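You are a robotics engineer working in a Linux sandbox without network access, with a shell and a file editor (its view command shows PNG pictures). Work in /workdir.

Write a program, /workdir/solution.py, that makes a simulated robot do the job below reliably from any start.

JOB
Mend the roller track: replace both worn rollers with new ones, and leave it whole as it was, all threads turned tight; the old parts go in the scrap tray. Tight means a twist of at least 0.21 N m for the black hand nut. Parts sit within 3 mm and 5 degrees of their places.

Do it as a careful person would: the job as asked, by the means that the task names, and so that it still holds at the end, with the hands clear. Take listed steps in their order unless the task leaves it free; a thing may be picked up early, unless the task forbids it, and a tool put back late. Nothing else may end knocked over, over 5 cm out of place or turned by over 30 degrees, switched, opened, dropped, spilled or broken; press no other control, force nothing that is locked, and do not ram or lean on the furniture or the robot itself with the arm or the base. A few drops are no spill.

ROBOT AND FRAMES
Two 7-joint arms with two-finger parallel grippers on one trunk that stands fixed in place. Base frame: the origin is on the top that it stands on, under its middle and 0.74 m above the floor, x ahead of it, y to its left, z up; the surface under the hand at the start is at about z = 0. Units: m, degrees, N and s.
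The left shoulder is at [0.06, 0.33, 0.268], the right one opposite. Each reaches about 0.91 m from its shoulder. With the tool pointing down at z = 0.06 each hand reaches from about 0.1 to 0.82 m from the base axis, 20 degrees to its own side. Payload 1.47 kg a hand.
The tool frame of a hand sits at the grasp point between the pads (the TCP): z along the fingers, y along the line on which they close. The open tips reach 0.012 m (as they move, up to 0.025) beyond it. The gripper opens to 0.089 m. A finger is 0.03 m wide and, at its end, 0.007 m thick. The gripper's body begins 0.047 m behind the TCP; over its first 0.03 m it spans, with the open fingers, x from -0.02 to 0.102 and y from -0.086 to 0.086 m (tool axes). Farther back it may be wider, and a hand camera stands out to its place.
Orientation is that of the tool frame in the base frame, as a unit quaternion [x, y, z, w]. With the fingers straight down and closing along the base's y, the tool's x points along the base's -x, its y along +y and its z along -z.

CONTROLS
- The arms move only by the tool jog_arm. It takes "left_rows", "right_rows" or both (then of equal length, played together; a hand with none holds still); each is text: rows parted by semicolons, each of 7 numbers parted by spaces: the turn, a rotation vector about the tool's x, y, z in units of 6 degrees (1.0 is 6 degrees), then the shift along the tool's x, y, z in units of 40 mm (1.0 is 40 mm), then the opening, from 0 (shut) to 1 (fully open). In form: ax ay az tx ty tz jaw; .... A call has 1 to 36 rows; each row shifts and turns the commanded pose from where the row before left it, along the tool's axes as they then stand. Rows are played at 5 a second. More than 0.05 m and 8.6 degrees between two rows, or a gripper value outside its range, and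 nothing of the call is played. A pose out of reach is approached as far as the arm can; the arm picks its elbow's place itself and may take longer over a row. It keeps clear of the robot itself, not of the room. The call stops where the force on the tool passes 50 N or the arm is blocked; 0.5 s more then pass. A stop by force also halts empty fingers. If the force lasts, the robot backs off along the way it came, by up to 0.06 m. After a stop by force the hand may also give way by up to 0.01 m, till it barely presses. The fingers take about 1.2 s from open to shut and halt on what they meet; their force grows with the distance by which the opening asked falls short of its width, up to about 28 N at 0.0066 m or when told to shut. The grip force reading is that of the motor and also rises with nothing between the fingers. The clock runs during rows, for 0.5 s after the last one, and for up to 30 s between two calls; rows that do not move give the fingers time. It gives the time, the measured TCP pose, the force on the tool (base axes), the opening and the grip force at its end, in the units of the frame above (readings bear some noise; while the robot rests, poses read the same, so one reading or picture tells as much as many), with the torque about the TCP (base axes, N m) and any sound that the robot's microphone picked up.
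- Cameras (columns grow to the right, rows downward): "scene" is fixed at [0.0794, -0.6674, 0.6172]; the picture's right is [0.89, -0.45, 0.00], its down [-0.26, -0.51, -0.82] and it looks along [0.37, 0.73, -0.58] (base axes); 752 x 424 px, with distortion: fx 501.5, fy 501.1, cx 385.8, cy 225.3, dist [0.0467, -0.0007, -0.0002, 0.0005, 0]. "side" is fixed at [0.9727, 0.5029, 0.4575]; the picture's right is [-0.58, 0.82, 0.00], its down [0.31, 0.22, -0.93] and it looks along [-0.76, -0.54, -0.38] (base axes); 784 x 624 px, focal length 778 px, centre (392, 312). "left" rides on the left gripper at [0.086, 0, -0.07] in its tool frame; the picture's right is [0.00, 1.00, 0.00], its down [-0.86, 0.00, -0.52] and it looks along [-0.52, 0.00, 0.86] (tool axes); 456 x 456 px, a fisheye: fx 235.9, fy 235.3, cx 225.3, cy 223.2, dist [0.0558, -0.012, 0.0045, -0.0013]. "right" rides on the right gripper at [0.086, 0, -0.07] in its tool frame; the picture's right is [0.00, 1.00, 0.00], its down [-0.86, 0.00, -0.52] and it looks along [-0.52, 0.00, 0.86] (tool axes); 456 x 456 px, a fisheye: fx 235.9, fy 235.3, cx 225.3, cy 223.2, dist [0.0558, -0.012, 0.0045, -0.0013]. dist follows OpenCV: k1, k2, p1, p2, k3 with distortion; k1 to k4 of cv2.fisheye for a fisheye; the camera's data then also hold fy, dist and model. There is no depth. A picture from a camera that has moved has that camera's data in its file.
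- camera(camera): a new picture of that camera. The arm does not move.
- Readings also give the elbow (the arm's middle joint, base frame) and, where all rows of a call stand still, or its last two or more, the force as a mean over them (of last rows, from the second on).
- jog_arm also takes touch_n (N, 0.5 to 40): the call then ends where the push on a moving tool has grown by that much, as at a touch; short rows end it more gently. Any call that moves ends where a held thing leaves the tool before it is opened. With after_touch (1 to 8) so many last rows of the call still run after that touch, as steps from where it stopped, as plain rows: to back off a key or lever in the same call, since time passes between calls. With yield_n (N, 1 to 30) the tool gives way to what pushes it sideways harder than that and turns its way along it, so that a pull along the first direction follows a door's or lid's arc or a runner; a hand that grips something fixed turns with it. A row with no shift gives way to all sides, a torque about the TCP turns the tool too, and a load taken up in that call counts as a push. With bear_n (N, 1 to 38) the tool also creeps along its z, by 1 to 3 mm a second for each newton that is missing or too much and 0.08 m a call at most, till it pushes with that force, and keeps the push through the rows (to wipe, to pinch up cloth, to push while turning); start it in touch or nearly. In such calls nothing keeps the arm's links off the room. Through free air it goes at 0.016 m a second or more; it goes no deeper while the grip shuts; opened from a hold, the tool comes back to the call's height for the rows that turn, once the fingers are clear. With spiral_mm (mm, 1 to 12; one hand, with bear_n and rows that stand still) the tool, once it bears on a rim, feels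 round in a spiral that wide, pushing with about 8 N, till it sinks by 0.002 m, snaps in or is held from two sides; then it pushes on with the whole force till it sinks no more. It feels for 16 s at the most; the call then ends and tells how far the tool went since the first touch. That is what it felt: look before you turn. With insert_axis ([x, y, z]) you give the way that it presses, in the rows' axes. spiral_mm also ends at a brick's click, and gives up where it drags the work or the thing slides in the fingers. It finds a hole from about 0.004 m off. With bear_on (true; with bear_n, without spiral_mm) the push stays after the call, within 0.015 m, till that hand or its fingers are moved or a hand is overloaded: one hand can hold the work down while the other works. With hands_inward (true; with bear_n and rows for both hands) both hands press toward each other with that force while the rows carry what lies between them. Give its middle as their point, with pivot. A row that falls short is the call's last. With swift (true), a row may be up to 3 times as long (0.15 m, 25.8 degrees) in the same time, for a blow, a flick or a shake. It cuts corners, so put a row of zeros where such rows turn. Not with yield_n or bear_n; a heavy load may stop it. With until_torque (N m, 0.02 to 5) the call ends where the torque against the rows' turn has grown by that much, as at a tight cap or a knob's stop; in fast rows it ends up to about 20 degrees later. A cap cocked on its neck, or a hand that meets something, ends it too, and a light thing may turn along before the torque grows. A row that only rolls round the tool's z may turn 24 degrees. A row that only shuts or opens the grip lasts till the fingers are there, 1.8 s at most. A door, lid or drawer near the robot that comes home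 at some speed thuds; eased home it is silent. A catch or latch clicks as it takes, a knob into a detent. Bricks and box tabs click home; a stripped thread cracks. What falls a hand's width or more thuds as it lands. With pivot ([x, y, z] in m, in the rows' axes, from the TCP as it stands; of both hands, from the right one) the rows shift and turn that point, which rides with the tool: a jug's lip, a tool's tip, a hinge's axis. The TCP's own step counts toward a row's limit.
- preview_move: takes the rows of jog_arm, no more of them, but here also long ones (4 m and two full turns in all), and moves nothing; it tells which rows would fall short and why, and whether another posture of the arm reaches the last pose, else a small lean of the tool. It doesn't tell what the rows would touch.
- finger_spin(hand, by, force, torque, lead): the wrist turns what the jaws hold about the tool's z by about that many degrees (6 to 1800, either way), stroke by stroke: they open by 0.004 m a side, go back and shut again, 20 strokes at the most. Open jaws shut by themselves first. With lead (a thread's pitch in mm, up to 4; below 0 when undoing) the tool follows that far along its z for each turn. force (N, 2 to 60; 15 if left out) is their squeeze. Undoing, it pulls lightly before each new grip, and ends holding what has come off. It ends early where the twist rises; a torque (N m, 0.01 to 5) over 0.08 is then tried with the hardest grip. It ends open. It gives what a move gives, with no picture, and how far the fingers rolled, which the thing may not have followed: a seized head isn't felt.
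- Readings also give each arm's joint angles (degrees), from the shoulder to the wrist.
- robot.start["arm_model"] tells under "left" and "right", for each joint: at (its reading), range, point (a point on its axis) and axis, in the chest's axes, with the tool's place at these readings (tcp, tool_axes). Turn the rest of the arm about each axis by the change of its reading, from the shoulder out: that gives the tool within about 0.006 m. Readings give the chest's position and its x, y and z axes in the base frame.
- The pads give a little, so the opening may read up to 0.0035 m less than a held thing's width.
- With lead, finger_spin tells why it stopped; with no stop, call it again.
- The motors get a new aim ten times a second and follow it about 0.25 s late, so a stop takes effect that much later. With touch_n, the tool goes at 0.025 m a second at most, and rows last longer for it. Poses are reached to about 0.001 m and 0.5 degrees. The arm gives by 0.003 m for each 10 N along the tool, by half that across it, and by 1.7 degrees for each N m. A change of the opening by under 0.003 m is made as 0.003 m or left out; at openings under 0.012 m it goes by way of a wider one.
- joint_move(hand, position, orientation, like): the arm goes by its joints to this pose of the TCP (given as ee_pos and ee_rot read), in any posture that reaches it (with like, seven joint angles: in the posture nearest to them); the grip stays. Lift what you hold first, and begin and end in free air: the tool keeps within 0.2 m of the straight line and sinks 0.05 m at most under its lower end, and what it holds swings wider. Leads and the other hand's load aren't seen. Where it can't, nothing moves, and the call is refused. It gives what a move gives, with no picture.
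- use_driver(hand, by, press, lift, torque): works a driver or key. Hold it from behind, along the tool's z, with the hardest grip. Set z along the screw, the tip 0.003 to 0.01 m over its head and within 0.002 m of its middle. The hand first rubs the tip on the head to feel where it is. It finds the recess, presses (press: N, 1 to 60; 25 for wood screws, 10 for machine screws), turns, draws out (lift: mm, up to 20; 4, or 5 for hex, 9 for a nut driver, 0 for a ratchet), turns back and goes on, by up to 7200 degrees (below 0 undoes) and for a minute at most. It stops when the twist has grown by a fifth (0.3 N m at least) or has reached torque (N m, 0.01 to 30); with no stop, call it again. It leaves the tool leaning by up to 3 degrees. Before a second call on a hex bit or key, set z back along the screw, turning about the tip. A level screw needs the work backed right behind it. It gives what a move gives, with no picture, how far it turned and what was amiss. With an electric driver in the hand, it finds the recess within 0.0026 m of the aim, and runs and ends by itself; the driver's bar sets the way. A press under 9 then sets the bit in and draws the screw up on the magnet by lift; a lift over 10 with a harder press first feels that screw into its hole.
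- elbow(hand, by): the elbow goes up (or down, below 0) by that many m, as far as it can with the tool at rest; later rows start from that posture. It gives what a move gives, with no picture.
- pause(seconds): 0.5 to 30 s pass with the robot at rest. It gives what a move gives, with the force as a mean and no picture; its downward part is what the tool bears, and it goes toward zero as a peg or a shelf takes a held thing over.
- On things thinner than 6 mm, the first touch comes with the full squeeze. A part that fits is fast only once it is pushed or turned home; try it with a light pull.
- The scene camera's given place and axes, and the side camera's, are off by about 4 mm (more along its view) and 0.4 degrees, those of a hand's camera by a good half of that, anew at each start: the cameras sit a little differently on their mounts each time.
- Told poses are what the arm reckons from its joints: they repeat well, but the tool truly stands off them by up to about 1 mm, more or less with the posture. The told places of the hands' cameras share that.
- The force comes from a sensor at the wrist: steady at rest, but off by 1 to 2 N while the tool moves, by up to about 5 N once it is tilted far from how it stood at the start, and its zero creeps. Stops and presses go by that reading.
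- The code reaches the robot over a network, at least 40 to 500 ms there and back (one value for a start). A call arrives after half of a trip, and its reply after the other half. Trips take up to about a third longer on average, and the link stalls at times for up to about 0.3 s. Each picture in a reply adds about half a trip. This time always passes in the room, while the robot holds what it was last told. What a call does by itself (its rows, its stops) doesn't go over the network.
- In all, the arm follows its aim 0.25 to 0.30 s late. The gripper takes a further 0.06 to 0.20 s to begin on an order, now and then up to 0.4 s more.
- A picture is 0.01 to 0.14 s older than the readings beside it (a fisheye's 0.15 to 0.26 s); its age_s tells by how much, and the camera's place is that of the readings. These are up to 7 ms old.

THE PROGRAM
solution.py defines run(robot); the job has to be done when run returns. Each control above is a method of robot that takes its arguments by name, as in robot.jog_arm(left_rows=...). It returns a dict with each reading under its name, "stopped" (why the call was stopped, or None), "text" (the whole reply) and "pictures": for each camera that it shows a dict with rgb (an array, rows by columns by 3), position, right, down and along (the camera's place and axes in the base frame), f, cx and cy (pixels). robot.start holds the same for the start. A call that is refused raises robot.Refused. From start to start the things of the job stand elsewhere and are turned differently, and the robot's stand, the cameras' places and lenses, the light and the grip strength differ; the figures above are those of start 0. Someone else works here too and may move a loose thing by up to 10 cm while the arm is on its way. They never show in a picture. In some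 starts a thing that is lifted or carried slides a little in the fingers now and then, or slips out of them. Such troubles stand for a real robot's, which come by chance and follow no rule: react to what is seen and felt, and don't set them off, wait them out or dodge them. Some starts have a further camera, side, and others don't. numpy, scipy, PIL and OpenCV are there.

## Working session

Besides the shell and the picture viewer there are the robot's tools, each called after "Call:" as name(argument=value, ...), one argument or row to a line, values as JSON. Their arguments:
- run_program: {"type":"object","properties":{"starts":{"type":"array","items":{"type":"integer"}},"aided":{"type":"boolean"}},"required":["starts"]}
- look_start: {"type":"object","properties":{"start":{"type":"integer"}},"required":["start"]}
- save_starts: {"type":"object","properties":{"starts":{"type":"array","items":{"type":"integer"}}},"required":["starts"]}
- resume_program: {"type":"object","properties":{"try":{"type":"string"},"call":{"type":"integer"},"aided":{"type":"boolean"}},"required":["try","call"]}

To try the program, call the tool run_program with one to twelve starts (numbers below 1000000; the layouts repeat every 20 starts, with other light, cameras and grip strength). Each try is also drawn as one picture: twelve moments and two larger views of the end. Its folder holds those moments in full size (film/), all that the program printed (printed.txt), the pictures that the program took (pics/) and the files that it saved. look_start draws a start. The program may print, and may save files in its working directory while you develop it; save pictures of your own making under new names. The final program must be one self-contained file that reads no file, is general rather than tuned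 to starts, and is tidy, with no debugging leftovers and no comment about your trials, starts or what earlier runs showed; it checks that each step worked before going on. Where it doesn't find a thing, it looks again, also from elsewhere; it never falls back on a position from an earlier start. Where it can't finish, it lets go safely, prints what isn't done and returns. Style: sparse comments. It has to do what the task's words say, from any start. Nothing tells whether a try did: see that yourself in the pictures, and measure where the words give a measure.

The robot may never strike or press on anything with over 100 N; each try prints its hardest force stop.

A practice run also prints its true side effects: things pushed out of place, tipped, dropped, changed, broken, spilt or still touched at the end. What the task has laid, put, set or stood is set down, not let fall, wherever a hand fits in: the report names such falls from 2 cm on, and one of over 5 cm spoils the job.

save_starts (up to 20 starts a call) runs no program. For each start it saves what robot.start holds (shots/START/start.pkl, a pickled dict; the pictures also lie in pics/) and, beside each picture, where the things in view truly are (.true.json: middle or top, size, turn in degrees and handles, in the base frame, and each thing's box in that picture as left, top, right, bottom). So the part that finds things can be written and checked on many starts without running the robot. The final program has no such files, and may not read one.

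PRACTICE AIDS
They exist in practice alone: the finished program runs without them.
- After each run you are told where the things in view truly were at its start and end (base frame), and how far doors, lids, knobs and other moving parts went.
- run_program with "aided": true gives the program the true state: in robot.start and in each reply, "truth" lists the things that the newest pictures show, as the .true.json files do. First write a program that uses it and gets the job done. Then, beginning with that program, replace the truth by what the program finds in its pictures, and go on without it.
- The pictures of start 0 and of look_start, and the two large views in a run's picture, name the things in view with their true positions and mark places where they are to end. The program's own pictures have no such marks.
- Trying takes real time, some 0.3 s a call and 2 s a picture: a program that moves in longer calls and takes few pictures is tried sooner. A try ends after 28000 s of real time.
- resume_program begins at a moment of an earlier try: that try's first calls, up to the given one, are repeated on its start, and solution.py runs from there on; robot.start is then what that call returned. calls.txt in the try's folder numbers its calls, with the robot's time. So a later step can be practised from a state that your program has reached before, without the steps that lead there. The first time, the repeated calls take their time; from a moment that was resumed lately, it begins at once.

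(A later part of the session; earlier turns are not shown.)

```bash
cd /workdir && ls && cat src/a_geom.py && cat src/b_vision.py
```

```text
build.py
cal0.py
col0.py
lg.sh
lib0.py
mont.py
my
pics
runs
shots
solution.py
src
start0
t1.py
t2.py
t3.py
t4.py
truth.py
tv.py
vis0.py
"""Mend the roller track.

The nuts, the bridge and the rails are taken off and laid on free spots of the table, the worn
rollers go to the scrap tray, the new ones into their slots, and the track is built up again.
Poses are 4 x 4 matrices in the base frame; lengths are in m and angles in degrees.
"""
import math

import cv2
import numpy as np
from numpy.linalg import inv, norm
from scipy import ndimage
from scipy.optimize import least_squares
from scipy.spatial.transform import Rotation

# The track's frame: x along the rollers, y along the rails, origin on the table under its middle.
STUD_X = 0.059
PIN_Y = 0.104
SLOTS_Y = (np.arange(6) - 2.5) * 0.052
STUD_TOP = 0.099
TRACK_SIZE = (0.18, 0.32)
CRADLE_SIZE = (0.14, 0.11)
CRADLE_Z = 0.025
TRAY_SIZE = (0.19, 0.15)
TRAY_FLOOR = 0.004
TRAY_RIM = 0.035
THREAD_PITCH_MM = 1.25
TIGHT_NM = 0.3

FULL_OPENING = 0.089
CARRY_Z = 0.155
HIGH_Z = 0.34
TABLE_RGB = np.array([90.0, 115.0, 148.0])
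FINGERS_DOWN = np.diag([1.0, -1.0, -1.0, 1.0])


class Trouble(Exception):
    """A step cannot be finished."""


class Slipped(Trouble):
    """The part has left the fingers, or hangs askew in them."""


def shift(x=0.0, y=0.0, z=0.0):
    pose = np.eye(4)
    pose[:3, 3] = x, y, z
    return pose


def turn(x=0.0, y=0.0, z=0.0):
    pose = np.eye(4)
    pose[:3, :3] = Rotation.from_rotvec([x, y, z], degrees=True).as_matrix()
    return pose


def flat(x, y, z, yaw):
    return shift(x, y, z) @ turn(z=yaw)


def nudge(six):
    return shift(*six[:3]) @ turn(*six[3:6])


def as_six(pose):
    return np.r_[pose[:3, 3], Rotation.from_matrix(pose[:3, :3]).as_rotvec(degrees=True)]


def apply(pose, points):
    return np.asarray(points) @ pose[:3, :3].T + pose[:3, 3]


def wrap(angle, period=360.0):
    return (angle + period / 2) % period - period / 2


def yaw_of(pose):
    return math.degrees(math.atan2(pose[1, 0], pose[0, 0]))


def at_height(pose, z):
    return shift(z=z - pose[2, 3]) @ pose


def apart(a, b):
    return norm(a[:2, 3] - b[:2, 3])


# ---------------------------------------------------------------- pictures

def tip_reach(opening):
    return np.interp(opening, [0.0, 0.02, 0.032, 0.045, 0.06, 0.089], [0.0244, 0.0254, 0.025, 0.0235, 0.0212, 0.0127])


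def colour_masks(rgb):
    hue, sat, val = cv2.split(cv2.cvtColor(np.ascontiguousarray(rgb, np.float32), cv2.COLOR_RGB2HSV))
    hue = wrap(hue)
    return {
        "table": (hue > -165) & (hue < -128) & (sat > 0.22) & (val > 45),
        "white": (sat < 0.2) & (val > 140),
        "yellow": (hue > 41) & (hue < 66) & (sat > 0.42) & (val > 70),
        "orange": (hue > 10) & (hue < 29) & (sat > 0.58) & (val > 85),
        "brown": (hue > -5) & (hue < 27) & (sat > 0.14) & (sat < 0.52) & (val > 30) & (val < 170),
        "red": (hue > -20) & (hue < 9) & (sat > 0.45) & (val > 45),
        "black": (sat < 0.24) & (val < 95),
    }


class View:
    """A white-balanced picture of a hand camera, with the pose and opening of that hand."""

    def __init__(self, picture, tool, opening, mount, gains):
        self.lens = picture["f"], picture["fy"], picture["cx"], picture["cy"], np.array(picture["dist"])
        self.told = shift(*picture["position"])
        axes = np.array([picture["right"], picture["down"], picture["along"]]).T
        self.told[:3, :3] = Rotation.from_matrix(axes).as_matrix()
        self.camera = self.told @ mount
        self.tool, self.opening = tool, opening
        rgb = cv2.GaussianBlur(np.asarray(picture["rgb"], np.float32), (0, 0), 0.7)
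        table = colour_masks(rgb * gains)["table"]
        self.gains = TABLE_RGB / np.median(rgb[table], axis=0) if table.mean() > 0.04 else gains
        self.rgb = (rgb * self.gains).astype(np.float32)

    def pixels(self, local):
        fx, fy, cx, cy, k = self.lens
        radius = np.hypot(local[..., 0], local[..., 1]) + 1e-12
        t = np.arctan2(radius, local[..., 2])
        scale = t * (1 + k[0] * t**2 + k[1] * t**4 + k[2] * t**6 + k[3] * t**8) / radius
        return np.stack([cx + fx * scale * local[..., 0], cy + fy * scale * local[..., 1]], -1)

    def project(self, points):
        return self.pixels(apply(inv(self.camera), points))

    def sees(self, points):
        """Which points lie in the picture and are not hidden by the gripper."""
        local = apply(inv(self.camera), points)
        uv = self.pixels(local)
        size = np.array(self.rgb.shape[1::-1])
        seen = (local[..., 2] > 0) & (uv > 3).all(-1) & (uv < size - 4).all(-1)
        seen &= norm(uv - size / 2, axis=-1) < 0.57 * size[0]
        to_tool = inv(self.tool)
        eye = apply(to_tool, self.camera[:3, 3])
        ray = apply(to_tool, points) - eye
        run = np.minimum(ray[..., 0], -1e-9)
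        seen &= eye[2] + ray[..., 2] * (0.037 - eye[0]) / run > -0.0492
        tip = tip_reach(self.opening)
        for x in (0.017, 0.006, -0.006, -0.017):
            t = (x - eye[0]) / run
            out = np.abs(eye[1] + t * ray[..., 1]) - self.opening / 2
            back = tip - (eye[2] + t * ray[..., 2])
            thick = np.interp(back, [0.0, 0.015, 0.035, 0.06], [0.009, 0.014, 0.024, 0.07])
            seen &= ~((t < 1) & (back > -0.002) & (out > -0.0015) & (out < thick))
        return seen

    def sample(self, uv, image=None):
        uv = uv.astype(np.float32)
        return cv2.remap(self.rgb if image is None else image, uv[..., 0], uv[..., 1], cv2.INTER_LINEAR)

    def colours_at(self, points):
        """Colour masks at a grid of points, and where they are valid."""
        seen = self.sees(points)
        masks = colour_masks(self.sample(self.project(points)))
        return {name: mask & seen for name, mask in masks.items()}, seen


def grid(centre, half, cell, z):
    steps = np.arange(-round(half / cell), round(half / cell) + 1) * cell
    x, y = np.meshgrid(centre[0] + steps, centre[1] + steps, indexing="ij")
    return np.stack([x, y, np.full_like(x, z)], -1)


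def find_bars(view, colour, size, z, centre, half, offsets=(0.0,), least=0.55):
    """Coloured bars of that size at height z, best first, as (score, x, y, yaw)."""
    cell = 0.002 if half < 0.32 else 0.003
    points = grid(centre, half, cell, z)
    masks, seen = view.colours_at(points)
    mask, seen = masks[colour].astype(np.float32), seen.astype(np.float32)
    rim = 0.012
    local = grid((0, 0), math.hypot(size[0] / 2, size[1] / 2 + max(offsets)) + rim, cell, 0.0)
    best, best_yaw = np.zeros_like(mask), np.zeros_like(mask)
    step = 180 if size[0] == size[1] else min(6.0, 0.6 / size[0])
    for yaw in np.arange(0, 180, step):
        along, across, _ = np.moveaxis(apply(turn(z=-yaw), local), -1, 0)
        if size[0] == size[1]:
            outside = np.hypot(along, across) - size[0] / 2
        else:
            across = np.min([np.abs(across - offset) for offset in offsets], axis=0)
            outside = np.maximum(np.abs(along) - size[0] / 2, across - size[1] / 2)
        shares = []
        for zone in (outside <= 0, (outside > 0.002) & (outside < rim)):
            kernel = (zone / zone.sum()).astype(np.float32)
            hit, valid = (cv2.filter2D(a, -1, kernel, borderType=cv2.BORDER_CONSTANT) for a in (mask, seen))
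            shares.append(hit / np.maximum(valid, 0.75))
        score = shares[0] - shares[1]
        best_yaw[score > best] = yaw
        best = np.maximum(best, score)
    found = []
    while best.max() > least:
        i = np.unravel_index(best.argmax(), best.shape)
        found.append((best[i], *points[i][:2], best_yaw[i]))
        local = np.abs(apply(inv(flat(*points[i], best_yaw[i])), points))
        best[(local[..., 0] < size[0] * 0.7) & (local[..., 1] < size[1] * 0.9)] = 0
    return found


# An outline is a set of points on a part's edges, each with the direction that leads off the part.

def segment(a, b, count, outward):
    t = (np.arange(count)[:, None] + 0.5) / count
    return np.hstack([np.array(a) * (1 - t) + np.array(b) * t, np.tile(outward, (count, 1))])


def ring(centre, radius, count, sign=1.0, axes=(0, 1)):
    angle = (np.arange(count) + 0.5) * 2 * np.pi / count
    radial = np.zeros((count, 3))
    radial[:, axes[0]], radial[:, axes[1]] = np.cos(angle), np.sin(angle)
    return np.hstack([centre + radial * radius, radial * sign])


def plate(length, width, z, holes=()):
    x, y = length / 2, width / 2
    pieces = [segment((-x + 0.003, s * y, z), (x - 0.003, s * y, z), 30, (0, s, 0)) for s in (-1, 1)]
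    pieces += [segment((s * x, -y * 0.8, z), (s * x, y * 0.8, z), 8, (s, 0, 0)) for s in (-1, 1)]
    pieces += [ring((place, 0, z), bore / 2, 14, -1.0) for place, bore in holes]
    return np.vstack(pieces)


def drum(eye, axis, ends, radius):
    """The silhouette of a cylinder about one of the frame's axes."""
    across = [i for i in range(3) if i != axis]
    unit = np.eye(3)[axis]
    pieces = []
    for end, sign in zip(ends, (-1, 1)):
        circle = ring(unit * end, radius, 36, axes=across)
        to_eye = eye - circle[:, :3]
        side, face = (to_eye * circle[:, 3:]).sum(1) > 0, sign * to_eye[:, axis] > 0
        circle[:, 3:] += sign * unit * np.where(side, 1.0, 0.0)[:, None]
        pieces.append(circle[side != face])
    distance = norm(eye[across])
    if distance > radius * 1.2:
        for sign in (-1, 1):
            angle = math.atan2(eye[across[1]], eye[across[0]]) + sign * math.acos(radius / distance)
            radial = np.zeros(3)
            radial[across] = math.cos(angle), math.sin(angle)
            count = int((ends[1] - ends[0]) / 0.004)
            pieces.append(segment(unit * ends[0] + radial * radius, unit * ends[1] + radial * radius, count, radial))
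    return np.vstack(pieces)


class Kind:
    """What a sort of part looks like and how it is held. Its frame has x along it and z up."""

    def __init__(self, name, colour, tint, size, top, bottom, seat_z, grip_z, outline):
        self.name, self.colour, self.tint = name, colour, np.array(tint, np.float32)
        self.size, self.top, self.bottom = size, top, bottom
        self.seat_z, self.grip_z, self.outline = seat_z, grip_z, outline
        self.lying = [0.01, 0.01, 0.0003, 0, 0, 0] if size[0] == size[1] else [0.01, 0.01, 0.001, 0.3, 0.3, 5.0]


RAIL = Kind("rail", "white", (0.1, 0.3, 0.6), (0.3, 0.018), 0.009, 0.009, 0.064, 0.0195,
            lambda eye: plate(0.3, 0.018, 0.009, [(-PIN_Y, 0.0068), (0.0, 0.0092), (PIN_Y, 0.0068)]))
BRIDGE = Kind("bridge", "yellow", (-0.5, 1.5, -1.0), (0.156, 0.032), 0.006, 0.006, 0.079, 0.0215,
              lambda eye: plate(0.156, 0.032, 0.006, [(-STUD_X, 0.0094), (STUD_X, 0.0094)]))
NUT = Kind("nut", "black", (-0.3, -0.4, -0.3), (0.032, 0.032), 0.009, 0.009, 0.094, 0.0195,
           lambda eye: drum(eye, 2, (-0.004, 0.009), 0.0155))
ROLLER = Kind("new roller", "orange", (1.0, -1.0, 0.0), (0.094, 0.028), 0.0, 0.014, 0.046, 0.013,
              lambda eye: drum(eye, 0, (-0.0473, 0.0473), 0.014))
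WORN = Kind("worn roller", "brown", (1.0, 0.0, -1.0), (0.094, 0.028), 0.0, 0.014, 0.046, 0.013, ROLLER.outline)
TRAY = Kind("tray", "red", (1.0, -1.0, 0.0), TRAY_SIZE, 0.0, TRAY_RIM, TRAY_RIM, 0.0,
            lambda eye: plate(*TRAY_SIZE, 0.0))


def match_edges(view, kind, to_camera, reach):
    """For each visible outline point, the nearby pixel where the part's tint falls off most."""
    outline = kind.outline(inv(to_camera)[:3, 3])
    outline = outline[view.sees(apply(view.camera @ to_camera, outline[:, :3]))]
    if not len(outline):
        return np.zeros((0, 3)), np.zeros((0, 2)), np.zeros((0, 2)), 0
    points = outline[:, :3]
    uv = view.pixels(apply(to_camera, points))
    normal = view.pixels(apply(to_camera, points + 2e-4 * outline[:, 3:])) - uv
    normal /= norm(normal, axis=1, keepdims=True) + 1e-12
    steps = np.arange(-reach - 1, reach + 1.01, 0.5)
    profile = view.sample(uv[:, None] + steps[None, :, None] * normal[:, None], view.rgb @ kind.tint)
    fall, steps = profile[:, :-4] - profile[:, 4:], steps[2:-2]
    top = (fall * np.exp(-0.5 * (steps / reach) ** 2)).argmax(1)
    rows = np.arange(len(points))
    for _ in range(2):
        top = np.clip(top, 1, len(steps) - 2)
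        top += np.stack([fall[rows, top + d] for d in (-1, 0, 1)]).argmax(0) - 1
    inner = np.clip(top, 1, len(steps) - 2)
    before, peak, after = (fall[rows, inner + d] for d in (-1, 0, 1))
    offset = steps[inner] + 0.25 * (after - before) / np.maximum(2 * peak - before - after, 1e-3)
    good = (top == inner) & (peak > 7)
    return points[good], (uv + offset[:, None] * normal)[good], normal[good], len(points)


def fit_edges(sights, spread, reaches):
    """Fit parameters, about 0 with that spread, to (view, kind, parameters -> pose in camera) sights.

    Returns them with the share of the visible outline that found an edge.
    """
    spread = np.r_[spread, 0.3]
    free = spread > 0
    values = np.zeros(len(spread))

    def misses(scaled):
        values[free] = scaled * spread[free]
        return np.concatenate([((view.pixels(apply(pose(values), points)) - uv) * normal).sum(1) + values[-1]
                               for (view, _, pose), (points, uv, normal, _) in zip(sights, matches)])

    def residuals(scaled):
        miss = misses(scaled)
        return np.r_[np.sign(miss) * soft * np.sqrt(np.log1p((miss / soft) ** 2)), scaled * 0.7]

    scaled = np.zeros(free.sum())
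    for reach in reaches:
        matches = [match_edges(view, kind, pose(values), reach) for view, kind, pose in sights]
        soft = max(0.5, reach / 3)
        scaled = least_squares(residuals, scaled, method="lm", max_nfev=12 * (len(scaled) + 1)).x
        miss = misses(scaled)
    return values[:-1], (np.abs(miss) < 1.0).sum() / max(30, sum(match[3] for match in matches))


def refine(views, kind, guess, spread, reaches=(8, 5, 3, 2)):
    """The part's pose, and how well its outline fits there."""
    sights = [(view, kind, lambda v, start=inv(view.camera) @ guess: start @ nudge(v)) for view in views]
    values, support = fit_edges(sights, spread, reaches)
    return guess @ nudge(values), support


def rail_seat(track, side):
    return track @ flat(side * STUD_X, 0, RAIL.seat_z, -90)


def bridge_seat(track):
    return track @ shift(z=BRIDGE.seat_z)


def calibrate(views, track):
    """The camera's true mounting and the track's pose, from several views of the rails."""
    def sight(view, side):
        return view, RAIL, lambda v: inv(view.told @ nudge(v)) @ rail_seat(track @ flat(*v[6:10]), side)

    sights = [sight(view, side) for view in views for side in (-1, 1)]
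    spread = [0.003] * 3 + [0.4] * 3 + [0.01, 0.01, 0.0002, 2.0]
    values, support = fit_edges(sights, spread, (12, 8, 4, 2, 2))
    return nudge(values), track @ flat(*values[6:10]), support
```

```bash
cd /workdir && cat src/c_hand.py
```

```text
# ---------------------------------------------------------------- arms

class Hand:
    """An arm. Its pose is that of the TCP, with z up the fingers and x toward the camera's side."""

    def __init__(self, robot, side):
        self.robot, self.side = robot, side
        self.sign = 1 if side == "left" else -1
        self.base = shift(0.06, 0.33 * self.sign)
        self.mount, self.gains = np.eye(4), np.ones(3)
        self.read(robot.start)
        self.aim, self.jaw = self.pose, FULL_OPENING

    def read(self, reply):
        tool = shift(*reply[f"{self.side}_ee_pos"])
        tool[:3, :3] = Rotation.from_quat(reply[f"{self.side}_ee_rot"]).as_matrix()
        self.pose = tool @ FINGERS_DOWN
        self.z = tool[2, 3]
        self.width = reply[f"{self.side}_gripper_width"]
        self.force = np.array(reply[f"{self.side}_force"])
        self.roll = self.sign * reply[f"{self.side}_joint angles"][6]
        self.stopped = reply.get("stopped") or ""
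        return reply

    def azimuth(self, pose):
        x, y = pose[:2, 3] - self.base[:2, 3]
        return math.degrees(math.atan2(y, x))

    def wrist(self, pose):
        return wrap(yaw_of(pose) - self.azimuth(pose))

    def trunk_gap(self, places):
        """How far from the trunk the arm passes when it reaches to these places."""
        base = self.base[:2, 3]
        out = places[..., :2] - base
        share = np.clip(-(out @ base) / ((out**2).sum(-1) + 1e-9), 0, 1)
        return norm(base + share[..., None] * out, axis=-1)

    def strain(self, pose):
        """Above 1 where the place is too near or too far for this arm."""
        return max(abs(apart(pose, self.base) - 0.45) / 0.25, 0.115 / self.trunk_gap(pose[:3, 3]))

    def path(self, start, end, step, swing=None):
        """Poses along a straight line that keeps away from the arm's own base."""
        if swing is None:
            swing = wrap(yaw_of(end) - yaw_of(start))
        leans = [as_six(turn(z=-yaw_of(pose)) @ pose)[3:] for pose in (start, end)]
        nearest = min(apart(start, self.base), apart(end, self.base), 0.28)
        length = norm(end[:3, 3] - start[:3, 3]) * (1.3 if apart(start, end) > 0.1 else 1.0)
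        count = max(1, math.ceil(length / step), math.ceil((abs(swing) + norm(leans[1] - leans[0])) / 7.5))
        poses = []
        for t in np.arange(1, count + 1) / count:
            place = start[:3, 3] * (1 - t) + end[:3, 3] * t
            out = place[:2] - self.base[:2, 3]
            place[:2] += out * max(0.0, nearest / norm(out) - 1)
            poses.append(flat(*place, yaw_of(start) + swing * t) @ turn(*(leans[0] * (1 - t) + leans[1] * t)))
        return poses

    def jog(self, poses, **options):
        for first in range(0, len(poses), 36):
            rows = []
            for pose in poses[first:first + 36]:
                step = as_six(FINGERS_DOWN @ inv(self.aim) @ pose @ FINGERS_DOWN)
                rows.append(" ".join(f"{v:.5f}" for v in (*step[3:] / 6, *step[:3] / 0.04, self.jaw / FULL_OPENING)))
                self.aim = pose
            self.read(self.robot.jog_arm(**{f"{self.side}_rows": ";".join(rows)}, **options))
            miss = as_six(inv(self.aim) @ self.pose)
            if self.stopped or "bear_n" in options or norm(miss[:3]) > 0.002 or norm(miss[3:]) > 1.2:
                self.aim = self.pose
            else:
                self.aim = self.aim @ nudge(miss * 0.3)
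            if self.jaw == 0 and self.width < 0.006 and len(poses) > 1:
                raise Slipped("the fingers are empty")
            if self.stopped:
                return

    def move(self, target, step=0.045, swing=None, **options):
        """Go to a pose in free air."""
        for _ in range(3):
            self.jog(self.path(self.aim, target, step, swing), **options)
            if self.stopped:
                raise Trouble(f"the {self.side} arm was stopped: {self.stopped}")
            miss = as_six(inv(target) @ self.pose)
            if norm(miss[:3]) < 0.003 and norm(miss[3:]) < 1.5:
                return
            swing = None
        raise Trouble(f"the {self.side} arm does not reach {target[:3, 3].round(3)}")

    def settle(self, target):
        """Go to a pose as exactly as the readings allow."""
        for _ in range(4):
            self.move(target, step=0.01)
            miss = as_six(inv(target) @ self.pose)
            if norm(miss[:2]) < 0.0005 and abs(miss[5]) < 0.3:
                return

    def rise(self, z, step=0.03):
        if self.z < z - 0.002:
            self.move(at_height(self.aim, z), step)

    def travel(self, target, height=CARRY_Z):
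        """Up, across and down, with the wrist turning within its range."""
        if apart(self.pose, target) > 0.025 or abs(wrap(yaw_of(target) - yaw_of(self.pose))) > 15:
            self.rise(height)
            wrist = self.roll + wrap(self.wrist(self.aim) - self.roll)
            swing = self.wrist(target) - wrist + wrap(self.azimuth(target) - self.azimuth(self.aim))
            self.move(at_height(target, max(height, target[2, 3])), swing=swing)
        if abs(self.z - target[2, 3]) > 0.002 or apart(self.pose, target) > 0.002:
            self.move(target)

    def lower(self, target, step=0.002, touch=3.0):
        """Go down to a pose; tells whether something was touched on the way."""
        self.jog(self.path(self.aim, target, step), touch_n=touch)
        return bool(self.stopped)

    def grip(self, opening):
        self.jaw = opening
        self.jog([self.aim])

    def lift_elbow(self):
        try:
            self.read(self.robot.elbow(hand=self.side, by=0.3))
            self.aim = self.pose
        except self.robot.Refused:
            pass

    def spin(self, **options):
        reply = self.read(self.robot.finger_spin(hand=self.side, **options))
        self.aim = self.pose
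        self.jaw = 0.0 if reply[f"{self.side}_gripper_force"] > 5 else self.width
        return reply

    def view(self, reply):
        view = View(reply["pictures"][self.side], self.pose @ FINGERS_DOWN, self.width, self.mount, self.gains)
        self.gains = view.gains
        return view

    def look(self):
        self.read(self.robot.pause(seconds=0.5))
        return self.view(self.robot.camera(camera=self.side))


# ---------------------------------------------------------------- free room on the table

class Table:
    """A map of where the table has been seen bare."""

    CELL = 0.005

    def __init__(self):
        self.points = grid((0.4, 0.1), 0.8, self.CELL, 0.0)
        self.bare = np.zeros(self.points.shape[:2], bool)

    def add(self, view):
        self.bare |= view.colours_at(self.points)[0]["table"]

    def under(self, pose, size, margin=0.0):
        local = np.abs(apply(inv(flat(*pose[:3, 3], yaw_of(pose))), self.points))
        return (local[..., 0] < size[0] / 2 + margin) & (local[..., 1] < size[1] / 2 + margin)

    def clearance(self, free):
        """A function that gives the distance from places to the nearest cell that is not free."""
        distance = ndimage.distance_transform_edt(np.pad(free, 1))[1:-1, 1:-1] * self.CELL

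        def at(places):
            index = np.rint((places[..., :2] - self.points[0, 0, :2]) / self.CELL).astype(int)
            index = np.clip(index, 0, len(distance) - 1)
            return distance[index[..., 0], index[..., 1]]
        return at

    def spot(self, hand, kind, start, track, low_things):
        """A hand pose, best near start, at which a part can be laid down with room all round."""
        low = np.zeros_like(self.bare)
        taken = self.under(track, TRACK_SIZE)
        for pose, size in low_things:
            low |= self.under(pose, size, 0.02)
            taken |= self.under(pose, size)
        bare = ndimage.binary_closing(self.bare)
        room = self.clearance(bare & ~taken)
        headroom = self.clearance((bare | low) & ~self.under(track, (0.14, 0.3)))
        airway = self.clearance(bare | low | self.under(track, (0.34, 0.44)))
        ends = max(0.0, (kind.size[0] - kind.size[1]) / 2)
        part = np.array([(x, 0, 0) for x in np.linspace(-ends, ends, 15)])
        fingers = np.array([(0, y, 0) for y in (-0.025, 0.025)])
        body = np.array([(x, y, 0) for x in (0.0, 0.06) for y in (-0.035, 0.0, 0.035)])
        places = self.points[::3, ::3].reshape(-1, 3)
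        reach = norm(places - hand.base[:3, 3], axis=1)
        trunk = hand.trunk_gap(places)
        usable = (reach > 0.26) & (reach < 0.63) & (places[:, 0] > 0.1) & (trunk > 0.15)
        places, reach, trunk = places[usable], reach[usable], trunk[usable]
        options = []
        for heading in range(-120, 121, 10):
            def least(clearance, points):
                return clearance(places[:, None] + apply(turn(z=heading), points)).min(1)
            beside = np.minimum(least(room, part) - kind.size[1] / 2 - 0.015, least(room, fingers) - 0.03)
            above = np.minimum(least(headroom, body) - 0.062, least(headroom, part) - 0.02)
            cost = (norm(places[:, :2] - start[:2, 3], axis=1) + 0.0007 * abs(heading - yaw_of(start))
                    - 6 * np.minimum(beside, 0.03) - 4 * np.minimum(above, 0.07)
                    + 3 * np.maximum(0, np.abs(reach - 0.46) - 0.11) + 4 * np.maximum(0, 0.22 - trunk))
            fits = np.minimum(beside, above) > 0
            options += [(c, *place[:2], heading) for c, place in zip(cost[fits], places[fits])]
        for _, x, y, heading in sorted(options):
            pose = flat(x, y, kind.bottom + kind.grip_z, heading)
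            way = [apply(p, np.vstack([part, body])) for p in hand.path(start, pose, 0.04)]
            if abs(hand.wrist(pose)) < 115 and airway(np.array(way)).min() > 0.04:
                return pose
        raise Trouble(f"there is no room on the table for the {kind.name}")
```

```bash
cd /workdir && cat src/d_job.py
```

```text
# ---------------------------------------------------------------- the job

HELD = [0.01, 0.0007, 0.01, 0.3, 8.0, 0.7]


class Part:
    def __init__(self, kind, name, pose, seat=None):
        self.kind, self.name, self.pose, self.seat = kind, name, pose, seat
        self.spot = None
        self.grip = None


class Job:
    def __init__(self, robot):
        self.robot = robot
        self.left, self.right = Hand(robot, "left"), Hand(robot, "right")
        self.table = Table()
        self.steps = [("find the track", self.survey)]

    def mend(self):
        while self.steps:
            _, action, *arguments = self.steps[0]
            action(*arguments)
            self.steps.pop(0)

    # ---- looking round

    def rest(self, hand):
        hand.travel(flat(0.3, 0.62 * hand.sign, HIGH_Z, 40 * hand.sign), HIGH_Z)

    def survey(self):
        left, right = self.left, self.right
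        views = [left.view(self.robot.start), right.view(self.robot.start)]
        right.travel(flat(0.42, -0.3, HIGH_Z, 0), HIGH_Z)
        right.lift_elbow()
        views.append(right.look())
        self.rest(right)
        for x, y in ((0.45, 0.55), (0.45, 0.3), (0.45, 0.05)):
            left.travel(flat(x, y, HIGH_Z, 0), HIGH_Z)
            left.lift_elbow()
            views.append(left.look())
        for view in views:
            self.table.add(view)
        self.track = self.find_track(views[-2:], (0.38, 0.1), 0.4)
        self.measure_track()
        self.tray = self.find_tray(views)
        self.spares = self.find_spares(views)
        self.cradle = (self.spares[0].pose + self.spares[1].pose) / 2
        self.plan()

    def find_track(self, views, centre, half):
        found = [bar for view in views for bar in
                 find_bars(view, "white", RAIL.size, 0.073, centre, half, (-STUD_X, STUD_X), 0.5)[:1]]
        note("track", found)
        if not found:
            raise Trouble("the track is not in sight")
        _, x, y, yaw = max(found)
        return flat(x, y, 0, wrap(yaw - 90, 180))

    def measure_track(self):
        views = []
        for x, y, z, heading in ((0.0, 0, 0.24, 0), (0, 0.03, 0.17, 90), (0.0, 0, 0.15, 0), (0, -0.03, 0.17, -90)):
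            self.left.travel(self.track @ flat(x, y, z, heading))
            views.append(self.left.look())
            self.table.add(views[-1])
            if len(views) == 1:
                self.track = self.find_track(views, self.track[:2, 3], 0.22)
        self.left.mount, self.track, support = calibrate(views, self.track)
        note("calibrated", self.left.mount, self.track, support)
        if support < 0.5:
            raise Trouble("the track cannot be measured")

    def find_tray(self, views):
        found = [bar for view in views[1:3] + views[-1:] for bar in
                 find_bars(view, "red", TRAY_SIZE, 0.02, (0.38, -0.2), 0.35)]
        if not found:
            raise Trouble("the scrap tray is not in sight")
        _, x, y, yaw = max(found)
        return flat(x, y, TRAY_RIM, wrap(yaw, 180))

    def find_spares(self, views):
        spares = []
        found = [bar for view in views[-3:-1] for bar in
                 find_bars(view, "orange", ROLLER.size, CRADLE_Z, (0.38, 0.38), 0.31, least=0.65)]
        for _, x, y, yaw in sorted(found, reverse=True):
            pose = flat(x, y, CRADLE_Z, wrap(yaw, 180))
            off_track = (np.abs(apply(inv(self.track), pose[:3, 3]))[:2] > (0.1, 0.18)).any()
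            if off_track and all(apart(pose, spare.pose) > 0.03 for spare in spares):
                spares.append(Part(ROLLER, "new roller", pose))
        if len(spares) < 2:
            raise Trouble("the new rollers are not in sight")
        return spares[:2]

    def plan(self):
        track = self.track
        self.rails = [Part(RAIL, name, rail_seat(track, side)) for side, name in ((-1, "near rail"), (1, "far rail"))]
        self.bridge = Part(BRIDGE, "bridge", bridge_seat(track))
        self.nuts = [Part(NUT, name, track @ shift(side * STUD_X, 0, NUT.seat_z))
                     for side, name in ((-1, "near nut"), (1, "far nut"))]
        self.parts = self.rails + [self.bridge] + self.nuts
        for part in self.parts:
            part.seat = part.pose
            part.spot = self.free_spot(self.left, part)
            note("spot", part.name, part.spot)
        self.steps += [(f"undo the {nut.name}", self.undo, nut) for nut in self.nuts]
        self.steps += [(f"take off the {part.name}", self.take_off, part) for part in [self.bridge] + self.rails]
        self.steps += [("find the worn rollers", self.find_worn)]
        self.steps += [(f"scrap worn roller {i + 1}", self.scrap, i) for i in range(2)]
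        self.steps += [(f"fit new roller {i + 1}", self.renew, i) for i in range(2)]
        self.steps += [(f"put back the {part.name}", self.put_back, part) for part in self.rails[::-1] + [self.bridge]]
        self.steps += [(f"tighten the {nut.name}", self.do_up, nut) for nut in self.nuts]
        self.steps += [("check the track", self.inspect)]

    def free_spot(self, hand, part):
        low = [(self.tray, TRAY_SIZE), (self.cradle, CRADLE_SIZE)]
        for other in self.parts:
            if other is not part and other.spot is not None:
                low += [(other.spot, other.kind.size), (other.spot, (0.04, 0.09))]
        return self.table.spot(hand, part.kind, part.pose, self.track, low)

    # ---- handling

    def search(self, hand, part):
        """Look for a part from higher up, round the place where it was last."""
        kind, last = part.kind, part.pose
        others = [other.pose for other in self.parts + self.spares if other is not part and other.kind is kind]
        hand.jaw = FULL_OPENING
        hand.travel(flat(*last[:2, 3], 0.22, yaw_of(hand.pose)))
        view = hand.look()
        options = []
        for score, x, y, yaw in find_bars(view, kind.colour, kind.size, last[2, 3] + kind.top, last[:2, 3], 0.3, least=0.45)[:6]:
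            guess = flat(x, y, last[2, 3], yaw_of(last) + (0 if kind is NUT else wrap(yaw - yaw_of(last), 180)))
            pose, support = refine([view], kind, guess, kind.lying)
            note("candidate", score, guess, pose, support)
            if support > 0.5 and apart(pose, last) < 0.16 and all(apart(pose, other) > 0.02 for other in others):
                options.append((support + score, pose))
        if not options:
            raise Trouble(f"the {part.name} is not found")
        part.pose = max(options, key=lambda option: option[0])[1]

    def locate(self, hand, part):
        """Bring the open hand just above a part, and measure the part from there."""
        kind = part.kind
        for _ in range(5):
            hand.jaw = kind.size[1] + 0.018
            hand.travel(flat(*part.pose[:3, 3], yaw_of(part.pose)) @ shift(z=kind.grip_z + 0.045))
            pose, support = refine([hand.look()], kind, part.pose, kind.lying)
            note("locate", part.name, part.pose, pose, support)
            if support < 0.7:
                self.search(hand, part)
                continue
            moved, part.pose = apart(pose, part.pose), pose
            if moved < 0.006:
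                return
        raise Trouble(f"the {part.name} cannot be measured")

    def close_on(self, hand, part):
        """Go down round the part and grip it; tells whether it is in the fingers."""
        kind = part.kind
        grasp = flat(*part.pose[:3, 3], yaw_of(part.pose)) @ shift(z=kind.grip_z)
        hand.jaw = kind.size[1] + 0.018
        hand.travel(shift(z=0.035) @ grasp)
        if not hand.lower(grasp, 0.005, 4.0):
            hand.grip(0.0)
            if abs(hand.width - kind.size[1]) < 0.003:
                held = inv(hand.pose) @ part.pose
                part.grip = shift(held[0, 3], 0, held[2, 3])
                return True
            hand.grip(kind.size[1] + 0.018)
        hand.rise(hand.z + 0.04)
        return False

    def take(self, hand, part):
        for _ in range(4):
            self.locate(hand, part)
            if self.close_on(hand, part):
                pose, support = refine([hand.look()], part.kind, hand.pose @ part.grip, part.kind.lying)
                note("gripped", part.name, part.grip, inv(hand.pose) @ pose, support)
                if support > 0.7 or part.kind in (NUT, ROLLER):
                    return
                self.let_go(hand, part)
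        raise Trouble(f"the {part.name} cannot be gripped")

    def in_hand(self, hand, part):
        """Measure how the part hangs in the fingers."""
        kind = part.kind
        if kind is WORN:
            return
        view = hand.look()
        spread = {NUT: [0.005, 0.0005, 0.005, 0, 5, 0], ROLLER: [0.01, 0.0007, 0.005, 0, 8, 0.7]}.get(kind, HELD)
        pose, support = refine([view], kind, hand.pose @ part.grip, spread)
        level, level_support = refine([view], kind, hand.pose @ part.grip, np.multiply(spread, (1, 1, 0, 0, 0, 1)))
        note("in hand", part.name, part.grip, inv(hand.pose) @ pose, support, inv(hand.pose) @ level, level_support)
        change = as_six(inv(level) @ pose)
        if level_support > support or (abs(change[2]) < 0.0015 and abs(change[4]) < (3.0 if kind is NUT else 1.2)):
            pose = level
        part.grip = inv(hand.pose) @ pose

    def let_go(self, hand, part):
        hand.grip(part.kind.size[1] + 0.012)
        hand.rise(hand.z + 0.04)

    def touch_down(self, hand, part, place):
        """Lower the held part to that pose; tells whether it came to rest there."""
        target = place @ inv(part.grip)
        if not hand.lower(shift(z=0.01) @ target, 0.005):
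            hand.lower(shift(z=-0.008) @ target)
        note("down", part.name, inv(target) @ hand.pose)
        return hand.stopped and abs(hand.z - target[2, 3]) < 0.005

    def park(self, hand, part):
        hand.rise(hand.z + 0.05, 0.008)
        place = part.spot @ shift(z=-part.kind.grip_z)
        hand.travel(shift(z=0.045) @ place @ inv(part.grip))
        self.in_hand(hand, part)
        if not self.touch_down(hand, part, place):
            raise Trouble(f"the {part.name} does not rest where it should")
        part.pose = place
        self.let_go(hand, part)

    def insert(self, hand, part, seat, depth):
        """Lower the held part into its seat, feeling for the holes where it catches."""
        hand.travel(shift(z=depth + 0.015) @ seat @ inv(part.grip))
        self.in_hand(hand, part)
        target = seat @ inv(part.grip)
        hand.settle(shift(z=depth + 0.003) @ target)
        for attempt in range(6):
            hand.lower(shift(z=-0.004) @ target)
            gap = hand.z - target[2, 3]
            note("insert", part.name, attempt, gap * 1000, inv(target) @ hand.pose)
            if gap < 0.0025:
                return
            hand.jog([hand.aim] * 3, bear_n=8, spiral_mm=3)
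        raise Trouble(f"the {part.name} does not go into its seat")

    def check_seat(self, hand, part, seat):
        pose, support = refine([hand.look()], part.kind, seat, np.maximum(part.kind.lying, [0, 0, 0.004, 0, 0, 0]))
        note("seated", part.name, inv(seat) @ pose, support)
        part.pose = seat

    # ---- the steps

    def undo(self, nut):
        hand = self.left
        self.take(hand, nut)
        nut.seat = nut.pose
        for _ in range(6):
            hand.spin(by=-1800, lead=-THREAD_PITCH_MM, force=15, torque=0.8)
            if hand.jaw == 0:
                break
        else:
            raise Trouble(f"the {nut.name} does not come off")
        self.park(hand, nut)

    def take_off(self, part):
        self.take(self.left, part)
        part.seat = part.pose
        self.park(self.left, part)

    def find_worn(self):
        hand = self.left
        hand.jaw = FULL_OPENING
        hand.travel(self.track @ shift(-0.05, 0, 0.19))
        view = hand.look()
        x, y = np.meshgrid(np.linspace(-0.035, 0.035, 30), np.linspace(-0.006, 0.006, 5))
        shares = []
        for slot in SLOTS_Y:
            masks, seen = view.colours_at(apply(self.track, np.stack([x, y + slot, x * 0 + 0.052], -1)))
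            shares.append(masks["orange"].sum() / max(1, seen.sum()))
        note("orange", shares)
        self.slots = [self.track @ shift(0, y, ROLLER.seat_z) for y, share in zip(SLOTS_Y, shares) if share < 0.5]
        if len(self.slots) != 2:
            raise Trouble("the two worn rollers are not told from the others")

    def measure_tray(self, hand):
        view = hand.look()
        guesses = [self.tray] + [flat(x, y, TRAY_RIM, yaw) for _, x, y, yaw in
                                 find_bars(view, "red", TRAY_SIZE, 0.02, self.tray[:2, 3], 0.25, least=0.3)[:1]]
        fits = [refine([view], TRAY, guess @ turn(z=quarter), [0.02, 0.02, 0.001, 0, 0, 10], (20, 12, 6, 3))
                for guess in guesses for quarter in (0, 90)]
        pose, support = max(fits, key=lambda fit: fit[1])
        note("tray", pose, [fit[1] for fit in fits])
        self.tray = flat(*pose[:2, 3], TRAY_RIM, wrap(yaw_of(pose), 180))

    def scrap(self, index):
        slot = self.slots[index]
        hand = min(self.left, self.right, key=lambda h: max(h.strain(self.tray), h.strain(slot), 0.8))
        self.rest(self.right if hand is self.left else self.left)
        worn = Part(WORN, "worn roller", slot)
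        hand.travel(at_height(slot, CARRY_Z), HIGH_Z if hand.z > 0.3 else CARRY_Z)
        if not self.close_on(hand, worn):
            raise Trouble("the worn roller cannot be gripped")
        hand.rise(hand.z + 0.04, 0.008)
        hand.travel(at_height(self.tray, CARRY_Z) @ shift(-0.02))
        self.measure_tray(hand)
        place = self.tray @ shift(0, 0.05 * index - 0.025, TRAY_FLOOR + 0.014 - TRAY_RIM)
        hand.travel(shift(z=0.045) @ place @ inv(worn.grip))
        if not self.touch_down(hand, worn, place):
            raise Trouble("the worn roller does not rest where it should")
        self.measure_tray(hand)
        self.let_go(hand, worn)

    def renew(self, index):
        hand, roller = self.left, self.spares[index]
        self.rest(self.right)
        hand.travel(at_height(roller.pose, CARRY_Z), HIGH_Z if hand.z > 0.3 else CARRY_Z)
        self.take(hand, roller)
        hand.rise(hand.z + 0.03, 0.008)
        self.insert(hand, roller, self.slots[index], 0.024)
        self.let_go(hand, roller)
        self.check_seat(hand, roller, self.slots[index])

    def put_back(self, part):
        hand = self.left
        self.take(hand, part)
        self.insert(hand, part, part.seat, STUD_TOP - part.kind.seat_z + part.kind.bottom)
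        self.let_go(hand, part)
        self.check_seat(hand, part, part.seat)

    def do_up(self, nut):
        hand = self.left
        self.take(hand, nut)
        start = shift(z=0.0075) @ nut.seat
        self.insert(hand, nut, start, 0.0065)
        hand.grip(NUT.size[1] + 0.012)
        hand.settle(start @ shift(z=NUT.grip_z))
        for _ in range(6):
            hand.spin(by=1800, lead=THREAD_PITCH_MM, force=15, torque=TIGHT_NM)
            if hand.stopped:
                break
        hand.spin(by=90, force=15, torque=TIGHT_NM)
        hand.travel(at_height(nut.seat, CARRY_Z))
        self.check_seat(hand, nut, nut.seat)

    def inspect(self):
        self.left.jaw = FULL_OPENING
        self.left.travel(self.track @ shift(-0.03, 0, 0.2))
        self.left.look()


def run(robot):
    job = Job(robot)
    try:
        job.mend()
    except (Trouble, robot.Refused) as trouble:
        print(f"Stopped: {trouble}. Not done: " + "; ".join(step[0] for step in job.steps[:2]))
        job.left.rise(job.left.z + 0.05)
        job.left.look()
```

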